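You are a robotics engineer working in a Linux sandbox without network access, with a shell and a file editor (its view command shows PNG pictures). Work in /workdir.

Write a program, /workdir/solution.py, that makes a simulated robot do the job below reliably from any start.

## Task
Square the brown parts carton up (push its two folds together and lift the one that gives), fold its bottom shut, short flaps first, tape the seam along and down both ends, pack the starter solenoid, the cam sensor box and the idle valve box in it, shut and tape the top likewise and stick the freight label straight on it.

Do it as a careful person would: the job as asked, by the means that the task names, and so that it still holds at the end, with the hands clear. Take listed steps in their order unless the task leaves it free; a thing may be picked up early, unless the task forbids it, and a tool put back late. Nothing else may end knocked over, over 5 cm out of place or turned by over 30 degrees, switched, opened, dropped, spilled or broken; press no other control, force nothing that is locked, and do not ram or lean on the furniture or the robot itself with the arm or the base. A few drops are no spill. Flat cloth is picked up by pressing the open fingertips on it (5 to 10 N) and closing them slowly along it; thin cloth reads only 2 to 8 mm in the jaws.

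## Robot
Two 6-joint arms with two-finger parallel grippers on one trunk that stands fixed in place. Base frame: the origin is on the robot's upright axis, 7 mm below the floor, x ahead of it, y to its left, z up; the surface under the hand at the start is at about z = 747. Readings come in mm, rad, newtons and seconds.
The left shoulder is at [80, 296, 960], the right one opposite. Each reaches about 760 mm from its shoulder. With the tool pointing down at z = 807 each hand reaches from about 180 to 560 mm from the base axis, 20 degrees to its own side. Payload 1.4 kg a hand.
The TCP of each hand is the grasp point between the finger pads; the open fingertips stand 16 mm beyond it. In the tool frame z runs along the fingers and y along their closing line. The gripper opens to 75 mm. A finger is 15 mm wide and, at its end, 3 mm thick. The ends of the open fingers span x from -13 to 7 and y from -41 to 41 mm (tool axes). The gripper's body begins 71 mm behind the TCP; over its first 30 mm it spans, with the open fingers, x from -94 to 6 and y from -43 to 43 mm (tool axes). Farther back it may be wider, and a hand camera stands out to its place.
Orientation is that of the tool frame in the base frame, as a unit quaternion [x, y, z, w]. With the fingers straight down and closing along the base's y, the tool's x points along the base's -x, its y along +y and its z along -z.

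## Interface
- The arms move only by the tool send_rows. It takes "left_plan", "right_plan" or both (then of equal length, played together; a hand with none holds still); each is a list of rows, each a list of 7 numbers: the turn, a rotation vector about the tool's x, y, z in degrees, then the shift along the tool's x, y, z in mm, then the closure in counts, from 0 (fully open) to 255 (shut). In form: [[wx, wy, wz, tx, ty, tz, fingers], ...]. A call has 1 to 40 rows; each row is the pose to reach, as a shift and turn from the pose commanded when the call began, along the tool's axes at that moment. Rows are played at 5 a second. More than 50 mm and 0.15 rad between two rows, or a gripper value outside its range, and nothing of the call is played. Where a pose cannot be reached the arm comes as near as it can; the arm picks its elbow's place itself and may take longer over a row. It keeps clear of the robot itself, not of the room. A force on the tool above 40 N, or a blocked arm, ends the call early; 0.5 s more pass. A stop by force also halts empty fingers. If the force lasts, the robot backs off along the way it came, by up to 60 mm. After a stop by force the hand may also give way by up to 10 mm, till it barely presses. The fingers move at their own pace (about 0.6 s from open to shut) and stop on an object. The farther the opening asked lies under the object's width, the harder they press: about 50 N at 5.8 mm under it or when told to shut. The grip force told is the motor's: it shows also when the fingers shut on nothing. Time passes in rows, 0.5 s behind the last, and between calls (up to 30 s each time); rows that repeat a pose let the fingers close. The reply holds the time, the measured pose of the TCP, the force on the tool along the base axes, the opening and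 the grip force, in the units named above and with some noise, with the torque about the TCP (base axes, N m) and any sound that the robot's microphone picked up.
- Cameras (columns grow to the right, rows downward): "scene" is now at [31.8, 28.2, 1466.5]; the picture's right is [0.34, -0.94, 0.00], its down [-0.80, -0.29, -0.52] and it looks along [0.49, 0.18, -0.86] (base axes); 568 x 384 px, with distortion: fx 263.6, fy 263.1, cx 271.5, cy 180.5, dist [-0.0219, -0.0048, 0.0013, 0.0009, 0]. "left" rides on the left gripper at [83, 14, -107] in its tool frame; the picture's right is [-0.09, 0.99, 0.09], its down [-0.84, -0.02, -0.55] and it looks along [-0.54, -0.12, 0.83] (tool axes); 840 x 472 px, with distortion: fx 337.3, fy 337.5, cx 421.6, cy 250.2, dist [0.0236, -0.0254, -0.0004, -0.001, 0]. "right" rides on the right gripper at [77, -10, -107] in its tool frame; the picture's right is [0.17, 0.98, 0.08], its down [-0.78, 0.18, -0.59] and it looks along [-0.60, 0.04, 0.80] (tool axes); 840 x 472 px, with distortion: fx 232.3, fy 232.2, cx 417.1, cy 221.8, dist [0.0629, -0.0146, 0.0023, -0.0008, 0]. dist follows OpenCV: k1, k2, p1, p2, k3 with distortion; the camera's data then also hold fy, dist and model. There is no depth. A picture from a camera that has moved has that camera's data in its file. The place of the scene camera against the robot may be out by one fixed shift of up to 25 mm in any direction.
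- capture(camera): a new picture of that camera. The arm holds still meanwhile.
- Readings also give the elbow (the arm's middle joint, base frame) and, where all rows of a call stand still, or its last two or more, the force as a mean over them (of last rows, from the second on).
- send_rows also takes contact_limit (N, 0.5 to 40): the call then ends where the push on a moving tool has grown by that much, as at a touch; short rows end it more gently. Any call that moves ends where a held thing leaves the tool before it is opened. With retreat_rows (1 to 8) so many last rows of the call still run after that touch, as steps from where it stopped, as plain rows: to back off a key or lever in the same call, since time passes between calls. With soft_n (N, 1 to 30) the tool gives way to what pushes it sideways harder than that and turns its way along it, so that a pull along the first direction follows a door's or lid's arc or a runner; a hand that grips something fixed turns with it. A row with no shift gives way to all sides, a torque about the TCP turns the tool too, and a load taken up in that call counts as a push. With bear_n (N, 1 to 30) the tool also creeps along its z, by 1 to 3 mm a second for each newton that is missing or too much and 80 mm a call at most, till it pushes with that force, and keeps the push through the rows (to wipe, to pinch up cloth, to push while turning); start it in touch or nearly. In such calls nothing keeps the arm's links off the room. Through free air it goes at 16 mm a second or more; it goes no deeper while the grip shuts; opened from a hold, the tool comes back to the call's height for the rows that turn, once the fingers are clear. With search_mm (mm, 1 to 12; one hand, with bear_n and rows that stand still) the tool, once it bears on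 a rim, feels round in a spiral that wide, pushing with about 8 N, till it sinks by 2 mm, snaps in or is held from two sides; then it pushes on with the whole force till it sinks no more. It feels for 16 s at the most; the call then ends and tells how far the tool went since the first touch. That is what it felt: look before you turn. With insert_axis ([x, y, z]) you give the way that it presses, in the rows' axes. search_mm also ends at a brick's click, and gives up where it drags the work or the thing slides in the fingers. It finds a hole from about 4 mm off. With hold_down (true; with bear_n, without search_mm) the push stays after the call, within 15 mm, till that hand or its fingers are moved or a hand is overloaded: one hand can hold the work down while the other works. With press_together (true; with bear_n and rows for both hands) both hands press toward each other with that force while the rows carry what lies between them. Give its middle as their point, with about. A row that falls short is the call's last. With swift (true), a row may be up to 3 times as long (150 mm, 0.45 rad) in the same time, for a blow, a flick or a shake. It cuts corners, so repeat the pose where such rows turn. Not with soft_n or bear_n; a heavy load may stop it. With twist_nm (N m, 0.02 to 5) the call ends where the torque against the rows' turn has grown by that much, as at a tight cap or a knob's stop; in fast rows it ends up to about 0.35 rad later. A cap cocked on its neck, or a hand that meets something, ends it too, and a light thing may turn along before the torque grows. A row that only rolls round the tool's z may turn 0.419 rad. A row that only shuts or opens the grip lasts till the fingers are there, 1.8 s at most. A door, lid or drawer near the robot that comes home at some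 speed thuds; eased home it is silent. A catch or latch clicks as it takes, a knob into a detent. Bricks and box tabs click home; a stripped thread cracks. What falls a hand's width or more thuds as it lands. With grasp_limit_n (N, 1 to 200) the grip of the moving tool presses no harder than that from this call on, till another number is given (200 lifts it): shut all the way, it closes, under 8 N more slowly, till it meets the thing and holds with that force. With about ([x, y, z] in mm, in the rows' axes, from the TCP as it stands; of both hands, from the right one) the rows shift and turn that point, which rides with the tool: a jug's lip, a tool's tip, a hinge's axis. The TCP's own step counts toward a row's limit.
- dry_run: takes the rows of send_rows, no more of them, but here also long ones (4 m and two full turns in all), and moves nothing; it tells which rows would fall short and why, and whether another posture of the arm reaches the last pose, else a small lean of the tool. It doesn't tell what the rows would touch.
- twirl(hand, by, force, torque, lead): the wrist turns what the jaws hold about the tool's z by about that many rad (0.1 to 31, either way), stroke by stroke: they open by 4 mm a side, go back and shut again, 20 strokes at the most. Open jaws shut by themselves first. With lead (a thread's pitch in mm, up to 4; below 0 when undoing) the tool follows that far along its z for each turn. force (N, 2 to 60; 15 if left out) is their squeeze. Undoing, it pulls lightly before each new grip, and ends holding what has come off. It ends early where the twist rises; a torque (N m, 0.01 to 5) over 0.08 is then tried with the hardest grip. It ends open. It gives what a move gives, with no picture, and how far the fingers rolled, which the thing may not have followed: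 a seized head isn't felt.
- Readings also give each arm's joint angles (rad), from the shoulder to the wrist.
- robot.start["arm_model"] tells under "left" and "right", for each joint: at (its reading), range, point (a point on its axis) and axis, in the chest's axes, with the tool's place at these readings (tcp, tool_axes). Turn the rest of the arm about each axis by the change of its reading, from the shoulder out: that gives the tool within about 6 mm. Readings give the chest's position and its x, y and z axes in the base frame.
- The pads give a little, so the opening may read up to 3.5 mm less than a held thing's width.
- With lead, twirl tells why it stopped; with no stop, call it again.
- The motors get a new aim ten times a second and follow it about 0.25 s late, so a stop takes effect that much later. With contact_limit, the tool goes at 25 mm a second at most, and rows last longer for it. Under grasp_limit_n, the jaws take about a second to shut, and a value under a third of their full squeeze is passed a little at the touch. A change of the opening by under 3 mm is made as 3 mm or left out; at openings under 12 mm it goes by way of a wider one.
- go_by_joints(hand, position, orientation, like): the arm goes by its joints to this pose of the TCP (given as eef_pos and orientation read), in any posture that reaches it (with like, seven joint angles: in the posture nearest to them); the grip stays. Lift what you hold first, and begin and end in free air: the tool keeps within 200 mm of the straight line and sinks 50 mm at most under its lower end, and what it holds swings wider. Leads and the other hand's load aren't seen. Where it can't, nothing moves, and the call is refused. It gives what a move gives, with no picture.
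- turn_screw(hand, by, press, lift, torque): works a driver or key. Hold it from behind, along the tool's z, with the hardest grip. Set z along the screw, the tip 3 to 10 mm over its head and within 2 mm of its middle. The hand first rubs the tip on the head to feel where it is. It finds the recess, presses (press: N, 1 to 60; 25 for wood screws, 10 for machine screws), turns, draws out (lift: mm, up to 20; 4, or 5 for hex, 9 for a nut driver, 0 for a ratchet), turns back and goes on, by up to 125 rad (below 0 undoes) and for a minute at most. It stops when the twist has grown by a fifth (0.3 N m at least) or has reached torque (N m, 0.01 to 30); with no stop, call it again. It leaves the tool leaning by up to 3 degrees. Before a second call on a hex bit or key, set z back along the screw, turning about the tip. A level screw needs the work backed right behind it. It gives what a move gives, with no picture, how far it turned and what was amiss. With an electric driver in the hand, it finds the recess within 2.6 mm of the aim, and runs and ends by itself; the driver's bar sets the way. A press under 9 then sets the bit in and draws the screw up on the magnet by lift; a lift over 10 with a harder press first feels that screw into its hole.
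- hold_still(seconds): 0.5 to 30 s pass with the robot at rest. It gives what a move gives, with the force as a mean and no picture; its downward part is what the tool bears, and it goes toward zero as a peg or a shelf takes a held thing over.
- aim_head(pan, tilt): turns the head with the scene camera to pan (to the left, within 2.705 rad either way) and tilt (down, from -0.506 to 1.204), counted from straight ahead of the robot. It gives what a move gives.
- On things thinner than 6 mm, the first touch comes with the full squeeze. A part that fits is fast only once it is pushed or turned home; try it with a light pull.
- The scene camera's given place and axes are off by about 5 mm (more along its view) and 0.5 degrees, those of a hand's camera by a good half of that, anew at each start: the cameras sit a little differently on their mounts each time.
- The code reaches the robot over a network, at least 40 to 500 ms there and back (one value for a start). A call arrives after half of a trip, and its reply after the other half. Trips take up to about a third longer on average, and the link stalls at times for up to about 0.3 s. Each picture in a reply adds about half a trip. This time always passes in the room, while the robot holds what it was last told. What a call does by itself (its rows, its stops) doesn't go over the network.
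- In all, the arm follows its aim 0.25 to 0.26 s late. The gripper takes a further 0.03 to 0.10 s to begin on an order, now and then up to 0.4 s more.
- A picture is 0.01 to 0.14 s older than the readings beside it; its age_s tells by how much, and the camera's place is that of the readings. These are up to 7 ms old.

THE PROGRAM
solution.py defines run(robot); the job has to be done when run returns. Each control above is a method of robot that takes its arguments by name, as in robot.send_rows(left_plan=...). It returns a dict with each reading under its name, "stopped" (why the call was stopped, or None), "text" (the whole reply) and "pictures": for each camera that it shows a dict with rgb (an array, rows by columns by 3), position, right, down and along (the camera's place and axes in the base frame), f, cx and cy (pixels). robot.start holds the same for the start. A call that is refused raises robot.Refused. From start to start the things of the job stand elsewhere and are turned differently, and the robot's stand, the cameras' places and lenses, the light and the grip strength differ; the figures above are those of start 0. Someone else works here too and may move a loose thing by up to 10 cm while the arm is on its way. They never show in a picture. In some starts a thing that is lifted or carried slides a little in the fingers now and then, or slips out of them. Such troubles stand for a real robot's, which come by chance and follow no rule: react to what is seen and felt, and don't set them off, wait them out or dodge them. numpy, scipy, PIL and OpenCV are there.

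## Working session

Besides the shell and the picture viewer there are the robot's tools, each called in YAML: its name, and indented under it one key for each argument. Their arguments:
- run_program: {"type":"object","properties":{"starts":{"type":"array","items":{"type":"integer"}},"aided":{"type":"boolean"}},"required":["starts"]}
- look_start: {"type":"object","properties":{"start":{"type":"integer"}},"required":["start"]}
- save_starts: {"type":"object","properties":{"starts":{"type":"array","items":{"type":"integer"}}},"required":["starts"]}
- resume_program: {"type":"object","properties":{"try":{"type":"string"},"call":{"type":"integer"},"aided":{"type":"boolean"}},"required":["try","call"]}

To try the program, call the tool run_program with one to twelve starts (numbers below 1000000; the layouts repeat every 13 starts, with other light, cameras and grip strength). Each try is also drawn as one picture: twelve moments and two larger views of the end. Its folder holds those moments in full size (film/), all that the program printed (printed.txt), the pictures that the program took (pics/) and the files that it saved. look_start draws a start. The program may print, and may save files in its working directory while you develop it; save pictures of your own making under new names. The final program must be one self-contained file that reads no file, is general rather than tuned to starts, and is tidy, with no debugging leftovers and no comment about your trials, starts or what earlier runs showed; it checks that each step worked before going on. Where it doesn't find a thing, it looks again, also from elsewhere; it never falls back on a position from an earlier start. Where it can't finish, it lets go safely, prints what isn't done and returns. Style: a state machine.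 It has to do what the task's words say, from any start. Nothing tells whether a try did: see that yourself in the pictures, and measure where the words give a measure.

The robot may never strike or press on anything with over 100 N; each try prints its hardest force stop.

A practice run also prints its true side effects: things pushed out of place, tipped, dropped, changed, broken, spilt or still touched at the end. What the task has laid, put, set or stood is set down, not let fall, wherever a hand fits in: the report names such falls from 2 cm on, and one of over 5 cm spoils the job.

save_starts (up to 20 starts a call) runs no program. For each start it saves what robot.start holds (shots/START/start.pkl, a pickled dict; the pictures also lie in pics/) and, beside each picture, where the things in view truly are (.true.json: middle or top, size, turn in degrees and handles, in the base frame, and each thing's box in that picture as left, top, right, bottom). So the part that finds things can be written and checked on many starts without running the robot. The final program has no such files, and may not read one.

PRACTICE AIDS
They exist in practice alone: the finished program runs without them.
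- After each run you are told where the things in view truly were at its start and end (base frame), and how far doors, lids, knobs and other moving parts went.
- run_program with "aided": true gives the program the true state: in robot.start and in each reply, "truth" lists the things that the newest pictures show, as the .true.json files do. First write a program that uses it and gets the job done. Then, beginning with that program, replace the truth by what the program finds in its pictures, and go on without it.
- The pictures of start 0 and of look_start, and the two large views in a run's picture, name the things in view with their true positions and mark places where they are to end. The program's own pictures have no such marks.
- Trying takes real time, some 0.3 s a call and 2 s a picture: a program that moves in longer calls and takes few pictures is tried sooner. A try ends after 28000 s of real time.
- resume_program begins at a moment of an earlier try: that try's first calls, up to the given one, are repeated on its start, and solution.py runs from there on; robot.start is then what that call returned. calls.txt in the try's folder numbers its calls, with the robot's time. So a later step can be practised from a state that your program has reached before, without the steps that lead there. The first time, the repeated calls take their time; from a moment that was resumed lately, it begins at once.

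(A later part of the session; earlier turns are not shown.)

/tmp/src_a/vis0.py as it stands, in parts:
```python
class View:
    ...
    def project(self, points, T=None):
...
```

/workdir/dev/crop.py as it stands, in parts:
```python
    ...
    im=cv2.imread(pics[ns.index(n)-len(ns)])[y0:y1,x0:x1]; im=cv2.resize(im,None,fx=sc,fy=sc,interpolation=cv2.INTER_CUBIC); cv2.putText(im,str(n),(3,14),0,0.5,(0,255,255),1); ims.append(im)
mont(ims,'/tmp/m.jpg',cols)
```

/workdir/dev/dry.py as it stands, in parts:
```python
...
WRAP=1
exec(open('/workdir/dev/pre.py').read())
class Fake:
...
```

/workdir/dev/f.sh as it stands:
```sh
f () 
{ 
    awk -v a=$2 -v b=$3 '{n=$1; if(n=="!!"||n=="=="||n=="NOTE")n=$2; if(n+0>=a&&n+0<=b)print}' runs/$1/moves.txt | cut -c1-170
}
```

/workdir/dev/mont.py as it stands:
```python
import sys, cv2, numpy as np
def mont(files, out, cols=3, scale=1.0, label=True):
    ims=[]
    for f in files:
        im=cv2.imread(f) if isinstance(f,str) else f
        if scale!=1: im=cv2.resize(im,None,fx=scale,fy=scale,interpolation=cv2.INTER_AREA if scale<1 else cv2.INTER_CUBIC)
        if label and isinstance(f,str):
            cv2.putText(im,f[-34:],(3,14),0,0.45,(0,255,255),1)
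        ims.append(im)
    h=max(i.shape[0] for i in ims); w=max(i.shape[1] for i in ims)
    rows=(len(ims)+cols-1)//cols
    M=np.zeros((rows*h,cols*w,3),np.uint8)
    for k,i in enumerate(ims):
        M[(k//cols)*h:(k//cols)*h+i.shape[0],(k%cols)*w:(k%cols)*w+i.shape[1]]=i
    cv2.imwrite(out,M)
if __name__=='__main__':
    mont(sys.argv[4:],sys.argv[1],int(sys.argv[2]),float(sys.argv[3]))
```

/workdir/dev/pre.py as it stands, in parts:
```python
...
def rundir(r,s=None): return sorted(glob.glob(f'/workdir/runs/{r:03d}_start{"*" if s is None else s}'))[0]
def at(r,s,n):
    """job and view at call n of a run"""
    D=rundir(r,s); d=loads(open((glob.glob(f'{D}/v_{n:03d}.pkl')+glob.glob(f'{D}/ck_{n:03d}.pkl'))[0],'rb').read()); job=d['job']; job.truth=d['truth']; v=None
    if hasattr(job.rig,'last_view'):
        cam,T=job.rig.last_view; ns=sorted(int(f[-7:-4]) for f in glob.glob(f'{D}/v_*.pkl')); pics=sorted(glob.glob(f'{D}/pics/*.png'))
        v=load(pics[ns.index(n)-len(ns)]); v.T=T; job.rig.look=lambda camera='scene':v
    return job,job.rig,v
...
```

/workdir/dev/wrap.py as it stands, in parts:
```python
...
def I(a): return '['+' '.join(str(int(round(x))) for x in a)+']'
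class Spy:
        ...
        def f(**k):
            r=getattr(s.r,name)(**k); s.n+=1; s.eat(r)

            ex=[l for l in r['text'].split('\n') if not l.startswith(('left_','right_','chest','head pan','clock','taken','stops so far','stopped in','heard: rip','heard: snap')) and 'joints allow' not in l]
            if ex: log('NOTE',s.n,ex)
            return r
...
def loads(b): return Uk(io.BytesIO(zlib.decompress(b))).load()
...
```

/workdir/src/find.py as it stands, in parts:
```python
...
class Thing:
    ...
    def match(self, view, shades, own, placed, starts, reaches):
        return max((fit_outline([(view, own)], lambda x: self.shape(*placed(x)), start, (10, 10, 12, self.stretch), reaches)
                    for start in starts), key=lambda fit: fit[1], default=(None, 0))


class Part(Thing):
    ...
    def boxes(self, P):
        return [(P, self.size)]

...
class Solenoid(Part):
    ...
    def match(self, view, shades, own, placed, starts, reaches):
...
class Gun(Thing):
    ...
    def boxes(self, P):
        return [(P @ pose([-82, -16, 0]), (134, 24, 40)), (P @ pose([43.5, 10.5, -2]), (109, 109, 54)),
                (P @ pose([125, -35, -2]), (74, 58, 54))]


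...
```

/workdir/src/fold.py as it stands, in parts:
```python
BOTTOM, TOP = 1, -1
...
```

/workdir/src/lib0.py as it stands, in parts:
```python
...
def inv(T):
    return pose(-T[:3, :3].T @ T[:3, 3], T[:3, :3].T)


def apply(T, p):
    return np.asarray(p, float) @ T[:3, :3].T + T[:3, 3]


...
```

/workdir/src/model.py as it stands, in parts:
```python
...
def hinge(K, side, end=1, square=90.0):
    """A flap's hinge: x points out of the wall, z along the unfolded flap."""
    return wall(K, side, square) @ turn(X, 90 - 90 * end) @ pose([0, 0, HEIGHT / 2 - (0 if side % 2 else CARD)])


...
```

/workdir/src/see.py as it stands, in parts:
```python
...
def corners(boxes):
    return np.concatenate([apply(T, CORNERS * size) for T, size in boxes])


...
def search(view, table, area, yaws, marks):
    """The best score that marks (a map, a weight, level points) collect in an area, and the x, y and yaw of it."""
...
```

```bash
cd /workdir && cat src/pack.py
```

```text
def pick_room(rig, part, P, G):
    """The room that each grasp leaves at the part's place P, and which way round the part is best taken for it."""
    rooms = [leeway(rig, "left", np.stack([T @ G, pose(85 * UP) @ T @ G], 1), (part.name, "arm", "bench"), part.gape)
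             for T in (P, P @ turn(UP, 180))]
    over_bench = box_gap(moved(P @ G, hand_balls(part.gape)), rig.room["bench"])
    return np.minimum(np.max(rooms, 0), 4 * over_bench + 4), P @ turn(UP, 180 * np.argmax(rooms, 0))


def floor_of(rig, carton):
    """Axes on the floor of the upright carton, x along it toward the robot."""
    return pose([*carton.K[:2, 3], rig.table + 2 * CARD], rot(UP, heading(-np.sign(carton.K[0, 0]) * carton.K[:3, 0])))


def packing_rooms(rig, carton, parts):
    yield 50 * rig.margin("left", floor_of(rig, carton) @ pose([-36, -32, 40], rot(Y, 25) @ frame(-UP, -Y))) - 3
    yield on_bench(rig, *carton.K[:2, 3]) - 50
    yield footing(rig, carton.boxes()) + 5
    for part in parts:
        yield box_gap(np.r_[part.P[:3, 3], 0][None], [(carton.K, (LENGTH, WIDTH, 400))]) / 8


def way_in(rig, carton, part, packed, takes):
    """A grasp that `takes` allows, the tool's poses from the part's seat up out of the carton, and their least room.

    The first two parts lie side by side at the far end, the last one before them. A beam search finds the way."""
    floor, half, chance = floor_of(rig, carton), part.size / 2, np.random.default_rng(0)
    boxes = carton_boxes(carton.K, (None,) * 4, carton.top) + [box for other in packed for box in other.boxes(floor @ other.P)]
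    lips = [(T @ pose(FLAP / 2 * UP), (24, size[1], 14)) for T, size in boxes[4:8]]
    arm, hand, load = rig.arms["left"], hand_balls(part.size[1] + 8), part.balls() - [0, 0, 0, 3]

    def room(P, G):
        q, margin = arm.joints(P @ G)
        gap = np.minimum(box_gap(arm_balls(arm, q, hand), boxes), box_gap(moved(P, load), boxes + lips))
        return 6 + np.minimum(np.minimum(3 * gap, 200 * margin - 12), 45)

    low, high = (((-60, 34, 0, -26, 0), (-42, 48, 12, 0, 18)),
                 ((-60, -44, 0, -26, -18), (-42, -24, 26, 4, 4)),
                 ((94 - half[0], -20, -6, 6, -4), (110 - half[0], 20, 14, 32, 16)))[len(packed)]
    u, v, along, tilt, lean = chance.uniform(low, high, (3000, 5)).T
    G = part.grasp(along, -tilt)
    P = floor @ pose(np.column_stack([u, v, half[2] * cosd(lean) + half[1] * np.abs(sind(lean))]),
                     rot(UP, chance.uniform(-5, 5, len(u))) @ rot(X, lean))
    least = room(P, G)
    keep = np.argsort(-least)[:200]
    ways, G, least = P[keep, None], G[keep], np.minimum(least[keep], takes(G[keep]))
    cost = np.exp(-least / 6)
    for _ in range(14):
        keep = np.repeat(np.argsort(cost)[:25], 40)
        last, step = ways[keep, -1], chance.uniform(-1, 1, (len(keep), 5))
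        P = pose(last[:, :3, 3] + step[:, :3] * [7, 5, 0] + 13.5 * UP,
                 rot(X, 4 * step[:, 2]) @ rot(Y, 5 * step[:, 3]) @ rot(UP, 2 * step[:, 4]) @ last[:, :3, :3])
        now, ahead = room(P, G[keep]), room(pose(25 * UP) @ P, G[keep])
        ways, G, least = np.concatenate([ways[keep], P[:, None]], 1), G[keep], np.minimum(least[keep], now)
        cost = cost[keep] + np.exp(-now / 6) + 0.1 * np.exp(-ahead / 12) + 0.003 * (step ** 2).sum(1)
    best = np.argmin(cost)
    return G[best], ways[best] @ G[best], least[best]


def check_held(rig, part):
    if abs(rig.opening("left") + 2 - part.size[1]) > 8:
        raise Failed(f"the {part.name} is not in the hand as it should be")


def fetch(rig, part, G, held):
    """Takes a last look at a part, grips it with the tool at G and lifts it; it then sits in the hand as `held`."""
    P = pick_room(rig, part, part.P, G[None])[1][0]
    travel(rig, "left", pose(85 * UP) @ P @ G, closure(part.gape), rest=3)
    part.confirm(rig, "left")
    way_round = turn(UP, 180 * (part.P[:3, 0] @ P[:3, 0] < 0))
    if apart(part.P @ way_round, P) > 130:
        raise Failed(f"the {part.name} lies otherwise than it seemed to")
    P, part.lost = part.P @ way_round, True
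    descend(rig, "left", P @ G)
    rig.grip(rows=7, options={"grasp_limit_n": part.squeeze}, left=SHUT)
    check_held(rig, part)
    part.hold(rig, "left", way_round @ held)
    try:
        rig.move(speed=60, left=pose(50 * UP) @ P @ G)
    except Slipped:
        rig.grip(rows=7, left=SHUT)
        check_held(rig, part)
        rig.move(speed=60, left=pose(50 * UP) @ P @ G)
        rig.anchor("left")
    check_held(rig, part)


def let_go(rig, hand, gap):
    """Lets what the hand holds bear on what is under it, and opens by that much."""
    rig.arms[hand].take()
    rig.move(speed=60, rest=2, **{hand: pushing(rig.aim(hand), -0.5 * UP)})
    rig.grip(rows=3, options={"grasp_limit_n": 200}, **{hand: closure(rig.opening(hand) + gap)})


def restaging_grasps(rig, part):
    """The best grasps of a part where it lies, how it then sits in the hand, and the room that each leaves."""
    along, tilt, lean, deeper = np.reshape(np.meshgrid(vec(-24, 0, 24) / part.weight, range(-50, 51, 10), range(-16, 17, 8), (0, 0.6)),
                                           (4, -1))
    G, held = part.grasp(along, tilt, lean, deeper), part.grasp(along, tilt, 0, deeper)
    sure = 24 - np.abs(lean) - 0.06 * part.weight * np.abs(tilt - 20) - 0.2 * np.abs(along) + 8 * deeper
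    taken = np.minimum(pick_room(rig, part, part.P, G)[0] + 0.2 * sure - 3, sure)
    keep = np.argsort(-taken)[:50]
    return G[keep], held[keep], taken[keep]


def restage(rig, part, wanted):
    """Sets a part down anew, where the grasp `wanted` can take it. A part that is hemmed in is drawn out first."""
    G, held, taken = restaging_grasps(rig, part)
    plain = part.grasp(np.zeros(5), np.arange(-40, 41, 20))
    if taken[0] < 9 and draw_out(rig, part, lambda P: pick_room(rig, part, P, plain)[0].max()):
        G, held, taken = restaging_grasps(rig, part)

    def at(x, y, yaw):
        return pose([x, y, part.P[2, 3]], rot(UP, yaw))

    def rooms(place):
        yield footing(rig, part.boxes(at(*place)), (part.name,)) - 20
        yield on_bench(rig, *place[:2]) - 40
        yield pick_room(rig, part, at(*place), wanted[None])[0][0] - 8
        yield np.minimum(taken, pick_room(rig, part, at(*place), held)[0]).max()

    places = places_round(vec(400, 210, heading(part.P[:3, 0])), range(-120, 121, 30), range(-120, 181, 30), range(-90, 90, 30))
    place, room = roomiest(places, rooms, min(18, taken.max()))
    if room <= 0:
        raise Failed(f"the {part.name} is out of reach")
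    laid, P = pick_room(rig, part, at(*place), held)
    k = np.argmax(np.minimum(taken, laid))
    way_round = inv(part.P) @ pick_room(rig, part, part.P, G)[1][k]
    fetch(rig, part, G[k], held[k])
    travel(rig, "left", pose(40 * UP) @ P[k] @ held[k], rest=0)
    rig.move(speed=70, left=P[k] @ held[k])
    part.lay(rig, P[k] @ way_round)
    part.lost = False
    let_go(rig, "left", 30)
    rig.move(left=pose(60 * UP) @ P[k] @ held[k])


def put_in(rig, carton, part, G, way):
    """Takes a part down the way to its seat in the carton; from then on its pose counts from the carton's floor."""
    try:
        fetch(rig, part, G, G)
        travel(rig, "left", way[-1])
        rig.move(speed=70, rest=2, left=list(way[-2::-1]))
        if (rig.tool("left") - way[0])[2, 3] > 14:
            rig.move(speed=90, left=list(way[2:]))
            raise Failed(f"the {part.name} does not go down into the carton")
    except Failed:
        over_carton = (np.abs((inv(carton.K) @ rig.tool("left"))[:2, 3]) < [LENGTH / 2, WIDTH / 2]).all()
        if rig.opening("left") > 15 or not over_carton:
            raise
    P = rig.tool("left") @ inv(G)
    part.P = inv(floor_of(rig, carton)) @ pose([*P[:2, 3], rig.table + 2 * CARD + part.size[2] / 2], rot(UP, heading(P[:3, 0])))
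    del rig.things[part.name]
    let_go(rig, "left", 11)
    rig.move(speed=90, left=[*way[1:][way[1:, 2, 3] > rig.aim("left")[2, 3]], way[-1]])
```

```bash
cd /workdir && . dev/f.sh; f 105_start109 88 146 | grep -v 'travel<\|unpinch' | cut -c1-130; cat > /tmp/c.py <<'EOF'
exec(open('/workdir/dev/pre.py').read())
ims=[]
for R,S,n in ((105,109,100),(105,109,106),(105,109,117),(105,109,129),(105,109,135),(105,109,146)):
    ns=sorted(int(f[-7:-4]) for f in glob.glob(rundir(R,S)+'/v_*.pkl')); n=max(m for m in ns if m<=n)
    job,rig,v=at(R,S,n)
    im=cv2.resize(v.rgb[...,::-1],None,fx=3,fy=3,interpolation=cv2.INTER_CUBIC)
    for p in v.project(corners(job.carton.boxes())): cv2.circle(im,tuple(np.round((p+.5)*3-.5).astype(int).tolist()),1,(0,255,255),-1)
    im=im[200:720,680:1180].copy(); cv2.putText(im,str(n),(5,20),0,.6,(0,255,255),2); ims.append(im)
cv2.imwrite('/tmp/m.jpg',np.vstack([np.hstack(ims[:3]),np.hstack(ims[3:])]))
EOF
python3 /tmp/c.py
```

```text
88  seen 0 [433 -114 94] d [-7 -4 4] 83 [0 0 0 0] [54 51] |  |[527 -116 864] y92 t90
== 88 fold_bottom_short 0 222 s cpu 27
88 bend 1 0
  91 pinch<bend r[413 0 983] d[0 -1 -1] r[0 -1 0] F[0 0 0] o39.5
  92 pinch<bend r[412 0 981] d[0 -2 -2] r[0 0 0] F[0 -1 0] o2.5
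  93 bend<bend_short r[415 -56 955] d[-1 -1 -1] r[-1 0 0] F[1 0 3] o2.5
  94 bend<bend_short r[414 -33 974] d[0 -1 -1] r[0 0 0] F[1 -2 1] o2.5
98  seen 0 [443 -119 100] d [10 -6 6] 84 [26 0 0 0] [81 81] |  |[536 -117 864] y97 t90
98 tuck 0
98 steady 1
  101 pinch<steady r[371 -180 983] d[0 -2 -2] r[0 0 0] F[0 0 1] o39.5
  102 pinch<steady r[371 -180 983] d[0 -2 -2] r[0 0 0] F[0 0 0] o2.5
  103 steady<<genexpr> r[370 -181 982] d[-1 -2 -3] r[0 0 0] F[-1 -2 4] o2.5
  106 tuck<fold_bottom_short l[394 32 933] d[-1 37 35] r[7 -1 1] F[-3 6 19] o73.9
  107 tuck<fold_bottom_short l[395 24 920] d[-3 57 24] r[10 1 1] F[-2 12 13] o53.8
  108 tuck<fold_bottom_short l[396 17 917] d[-1 41 24] r[8 0 0] F[-1 6 12] o37.2
  109 tuck<fold_bottom_short l[397 16 905] d[1 33 20] r[6 0 1] F[-1 7 11] o23.5
  110 tuck<fold_bottom_short l[398 29 908] d[2 46 24] r[8 0 1] F[-1 9 12] o60.5
  111 tuck<fold_bottom_short l[399 -16 998] d[2 1 3] r[0 -1 0] F[0 1 -1] o74.5
117  seen 0 [440 -120 104] d [-3 -1 4] 82 [88 0 0 0] [92 94] |  |[534 -116 864] y100 t90
117 bend 1 2
  120 pinch<bend r[442 -232 985] d[-1 2 2] r[0 0 0] F[0 0 -1] o39.5
  121 pinch<bend r[442 -232 984] d[-1 2 0] r[0 0 0] F[0 0 1] o2.5
  122 bend<bend_short r[431 -181 956] d[-1 2 0] r[1 0 0] F[-1 1 2] o2.5
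  123 bend<bend_short r[438 -205 976] d[1 0 1] r[0 0 0] F[0 1 1] o2.5
127  seen 0 [432 -118 107] d [-8 2 3] 86 [88 0 24 0] [82 81] |  |[524 -103 864] y105 t90
127 tuck 2
127 steady 1
  130 pinch<steady l[504 -71 987] d[0 2 2] r[0 0 0] F[-1 1 0] o39.5
  131 pinch<steady l[504 -71 988] d[1 3 3] r[0 0 0] F[-2 1 0] o2.5
  132 steady<<genexpr> l[505 -70 985] d[1 3 0] r[0 0 0] F[1 0 8] o2.5
  135 tuck<fold_bottom_short r[443 -270 922] d[13 -31 23] r[-6 -4 -2] F[-1 -6 13] o73.9
  136 tuck<fold_bottom_short r[437 -252 916] d[13 -40 20] r[-7 -4 -3] F[2 -11 10] o53.8
  137 tuck<fold_bottom_short r[437 -247 911] d[11 -26 18] r[-6 -4 -2] F[-1 -6 9] o37.2
  138 tuck<fold_bottom_short r[435 -247 897] d[8 -20 11] r[-4 -3 -1] F[1 -5 5] o23.8
  139 tuck<fold_bottom_short r[437 -257 898] d[9 -30 13] r[-5 -3 -2] F[0 -9 9] o61.0
  140 tuck<fold_bottom_short r[426 -229 993] d[-2 -2 -4] r[-1 0 0] F[0 0 0] o75.0
146  seen 0 [422 -114 109] d [-10 4 2] 80 [88 0 88 0] [89 89] |  |[515 -105 864] y106 t90
== 146 fold_bottom_long 0 359 s cpu 32
146  place settle [480 -105 144] 16
146 carry [480 -105 144]
```

View /tmp/m.jpg

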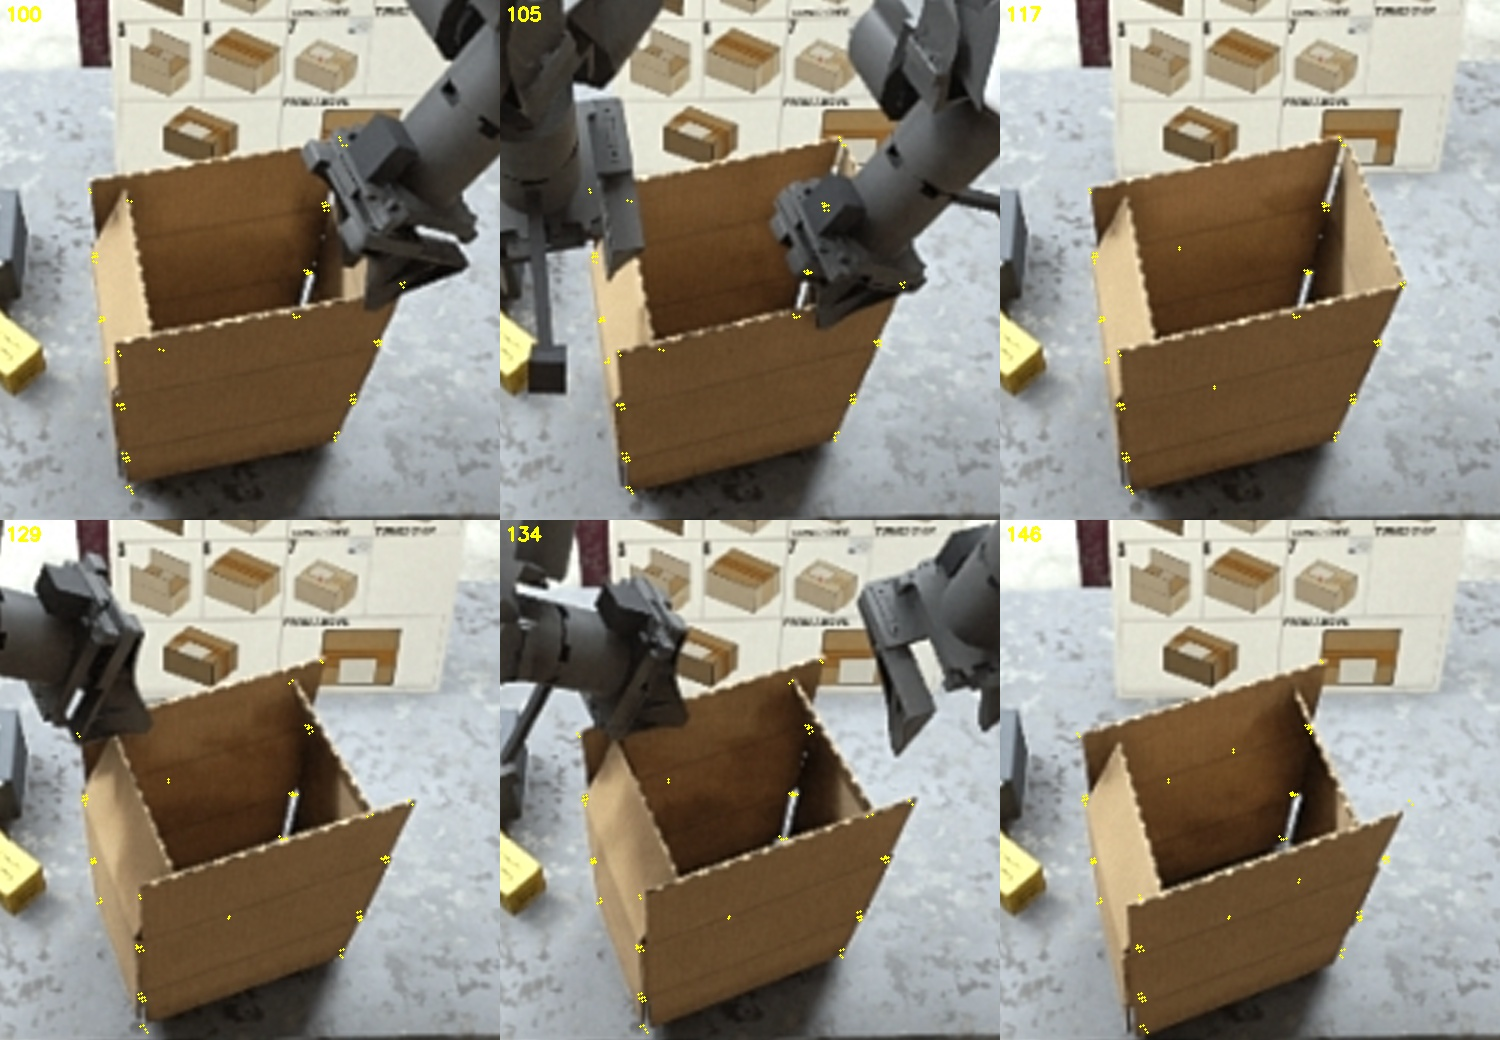

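```bash
cd /workdir && cat > dev/tucks.py <<'EOF'
exec(open('/workdir/dev/pre.py').read())
import re
rows=[]
for R in map(int,sys.argv[1:]):
  for D in sorted(glob.glob(f'/workdir/runs/{R:03d}_*')):
    S=int(D.split('start')[1]); L=open(D+'/moves.txt').read().split('\n')
    for i,l in enumerate(L):
        m=re.match(r'(\d+) tuck (\d)',l)
        if not m: continue
        n,side=int(m[1]),int(m[2]); ns=sorted(int(f[-7:-4]) for f in glob.glob(D+'/v_*.pkl')); k=min(k for k in ns if k>n)
        job=loads(open(f'{D}/v_{k:03d}.pkl','rb').read())['job']; c=job.carton
        seg=L[i:i+24]; p=[x for x in seg[:8] if 'pinch<steady' in x]; t=[x for x in seg if ' tuck<' in x]
        v=lambda s,key:np.array(re.search(key+r'\[(.*?)\]',s)[1].split(),float)
        if p: q=apply(inv(c.K),v(p[0],' [lr]'))*(1-side)
        H=hinge(c.K,side,BOTTOM,c.square)
        rows.append((round(c.square),f"{R} {S} s{side} sq{c.square:.0f} pinch {I(q[:2]) if p else '-'} at{apply(inv(H),v(t[0],' [lr]'))[1]:.0f} |d|{np.linalg.norm(v(t[0],' d')):.0f} F{v(t[0],'F')[2]:.0f} dz{v(t[3],' d')[2]:.0f}"))
rows.sort()
for a in range(0,len(rows),2): print(' | '.join(r[1] for r in rows[a:a+2]))
EOF
python3 dev/tucks.py 99 103 105; sed -n 1,75p src/model.py | sed -n '/^def wall/,$p'
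```

```text
103 95 s0 sq84 pinch [-113 16] at20 |d|3 F3 dz4 | 103 97 s0 sq84 pinch [-112 16] at22 |d|9 F3 dz3
105 106 s0 sq84 pinch [-111 17] at21 |d|4 F4 dz0 | 105 109 s0 sq84 pinch [-47 82] at26 |d|51 F19 dz20
105 88 s0 sq84 pinch [-112 17] at18 |d|1 F3 dz6 | 99 78 s0 sq84 pinch [-113 15] at16 |d|7 F4 dz0
99 80 s0 sq84 pinch [-113 17] at22 |d|5 F2 dz4 | 99 81 s0 sq84 pinch [-114 16] at20 |d|4 F3 dz9
103 94 s0 sq85 pinch [-114 16] at20 |d|6 F4 dz0 | 103 94 s2 sq85 pinch [-23 80] at-40 |d|7 F1 dz0
105 107 s0 sq85 pinch [-114 16] at19 |d|4 F2 dz0 | 105 108 s0 sq85 pinch [-115 16] at20 |d|5 F3 dz6
103 91 s0 sq86 pinch [-114 15] at30 |d|7 F2 dz0 | 103 96 s2 sq86 pinch [-33 -82] at-40 |d|4 F4 dz1
103 98 s0 sq86 pinch [-112 16] at28 |d|5 F3 dz5 | 105 100 s0 sq86 pinch [-114 0] at31 |d|7 F4 dz0
105 104 s0 sq86 pinch [-114 16] at30 |d|8 F2 dz4 | 105 105 s0 sq86 pinch [-113 14] at32 |d|5 F3 dz0
105 107 s2 sq86 pinch [-23 81] at-41 |d|5 F4 dz2 | 105 109 s2 sq86 pinch [-24 83] at-30 |d|41 F13 dz11
105 88 s2 sq86 pinch [-23 82] at-37 |d|32 F16 dz19 | 105 88 s2 sq86 pinch [-24 83] at-30 |d|34 F17 dz8
99 82 s0 sq86 pinch [-113 16] at28 |d|2 F3 dz7 | 99 83 s0 sq86 pinch [-113 15] at31 |d|7 F3 dz6
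99 83 s2 sq86 pinch [-33 -81] at-40 |d|5 F4 dz1 | 99 84 s0 sq86 pinch [-113 15] at30 |d|5 F3 dz0
99 86 s0 sq86 pinch [-113 15] at26 |d|5 F2 dz0 | 99 87 s0 sq86 pinch [-112 15] at29 |d|3 F3 dz0
103 91 s2 sq87 pinch [-32 -82] at-41 |d|6 F3 dz1 | 103 92 s0 sq87 pinch [-115 0] at31 |d|7 F3 dz7
103 95 s2 sq87 pinch [-32 -82] at-40 |d|5 F3 dz3 | 103 96 s0 sq87 pinch [-114 0] at30 |d|8 F2 dz0
103 98 s2 sq87 pinch [-23 82] at-39 |d|4 F3 dz4 | 103 99 s0 sq87 pinch [-114 1] at28 |d|4 F3 dz0
103 99 s2 sq87 pinch [-32 -82] at-39 |d|5 F3 dz0 | 105 100 s2 sq87 pinch [-31 -80] at-37 |d|3 F4 dz4
105 101 s0 sq87 pinch [-114 1] at33 |d|9 F2 dz2 | 105 101 s2 sq87 pinch [-25 83] at-39 |d|4 F3 dz2
105 104 s2 sq87 pinch [-25 81] at-40 |d|5 F4 dz3 | 105 105 s2 sq87 pinch [-32 -80] at-37 |d|2 F4 dz4
105 106 s2 sq87 pinch [-23 81] at-39 |d|4 F4 dz2 | 105 89 s2 sq87 pinch [-32 -82] at-40 |d|5 F3 dz3
99 79 s2 sq87 pinch [-31 -83] at-36 |d|2 F4 dz3 | 99 80 s2 sq87 pinch [-32 -84] at-42 |d|8 F3 dz3
99 81 s2 sq87 pinch [-33 -84] at-41 |d|5 F3 dz1 | 99 84 s2 sq87 pinch [-24 82] at-40 |d|4 F4 dz3
99 85 s0 sq87 pinch [-114 0] at30 |d|9 F3 dz6 | 99 85 s2 sq87 pinch [-32 -81] at-40 |d|5 F3 dz2
99 87 s2 sq87 pinch [-31 -81] at-38 |d|5 F3 dz4 | 103 89 s0 sq88 pinch [-115 0] at31 |d|8 F3 dz4
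103 89 s2 sq88 pinch [-31 -82] at-40 |d|6 F4 dz2 | 103 90 s0 sq88 pinch [-115 1] at30 |d|9 F2 dz6
103 90 s2 sq88 pinch [-25 81] at-40 |d|6 F3 dz2 | 103 92 s2 sq88 pinch [-25 81] at-38 |d|3 F3 dz4
103 93 s2 sq88 pinch [-31 -83] at-40 |d|4 F3 dz2 | 103 97 s2 sq88 pinch [-31 -82] at-43 |d|8 F3 dz0
105 102 s0 sq88 pinch [-114 -1] at32 |d|8 F3 dz0 | 105 102 s2 sq88 pinch [-32 -83] at-42 |d|9 F3 dz2
105 108 s2 sq88 pinch [-33 -82] at-41 |d|6 F3 dz1 | 105 89 s0 sq88 pinch [-115 0] at31 |d|8 F3 dz6
99 78 s2 sq88 pinch [-26 81] at-40 |d|5 F3 dz1 | 99 79 s0 sq88 pinch [-112 1] at32 |d|8 F4 dz6
99 82 s2 sq88 pinch [-30 -81] at-40 |d|4 F4 dz2 | 99 86 s2 sq88 pinch [-30 -82] at-39 |d|5 F3 dz0
103 93 s0 sq89 pinch [-115 1] at30 |d|8 F2 dz2
def wall(K, side, square=90.0):
    """A wall's middle, x pointing out of it. Sides 0 to 3: right end, back, left end, front."""
    across = WIDTH / 2 * vec(cosd(square), sind(square), 0)
    place = (LENGTH / 2 * X, across + 2 * Y, -LENGTH / 2 * X, -across - 2 * Y)[side]
    return K @ pose(place, rot(UP, 90 * side + (0 if side % 2 else square - 90)))


def hinge(K, side, end=1, square=90.0):
    """A flap's hinge: x points out of the wall, z along the unfolded flap."""
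    return wall(K, side, square) @ turn(X, 90 - 90 * end) @ pose([0, 0, HEIGHT / 2 - (0 if side % 2 else CARD)])


def carton_boxes(K, upper=(0, 0, 0, 0), lower=(0, 0, 0, 0), square=90.0):
    """The walls and flaps of the carton about its middle K (x along the seam), the flaps folded by those angles."""
    boxes = [(wall(K, side, square), (CARD, (WIDTH, LENGTH)[side % 2], HEIGHT)) for side in range(4)]
    return boxes + [(hinge(K, side, end, square) @ turn(Y, -angles[side]) @ pose([0, 0, FLAP / 2]),
                     (CARD, (WIDTH, LENGTH)[side % 2] - 6, FLAP))
                    for end, angles in ((1, upper), (-1, lower)) for side in range(4) if angles[side] is not None]
```

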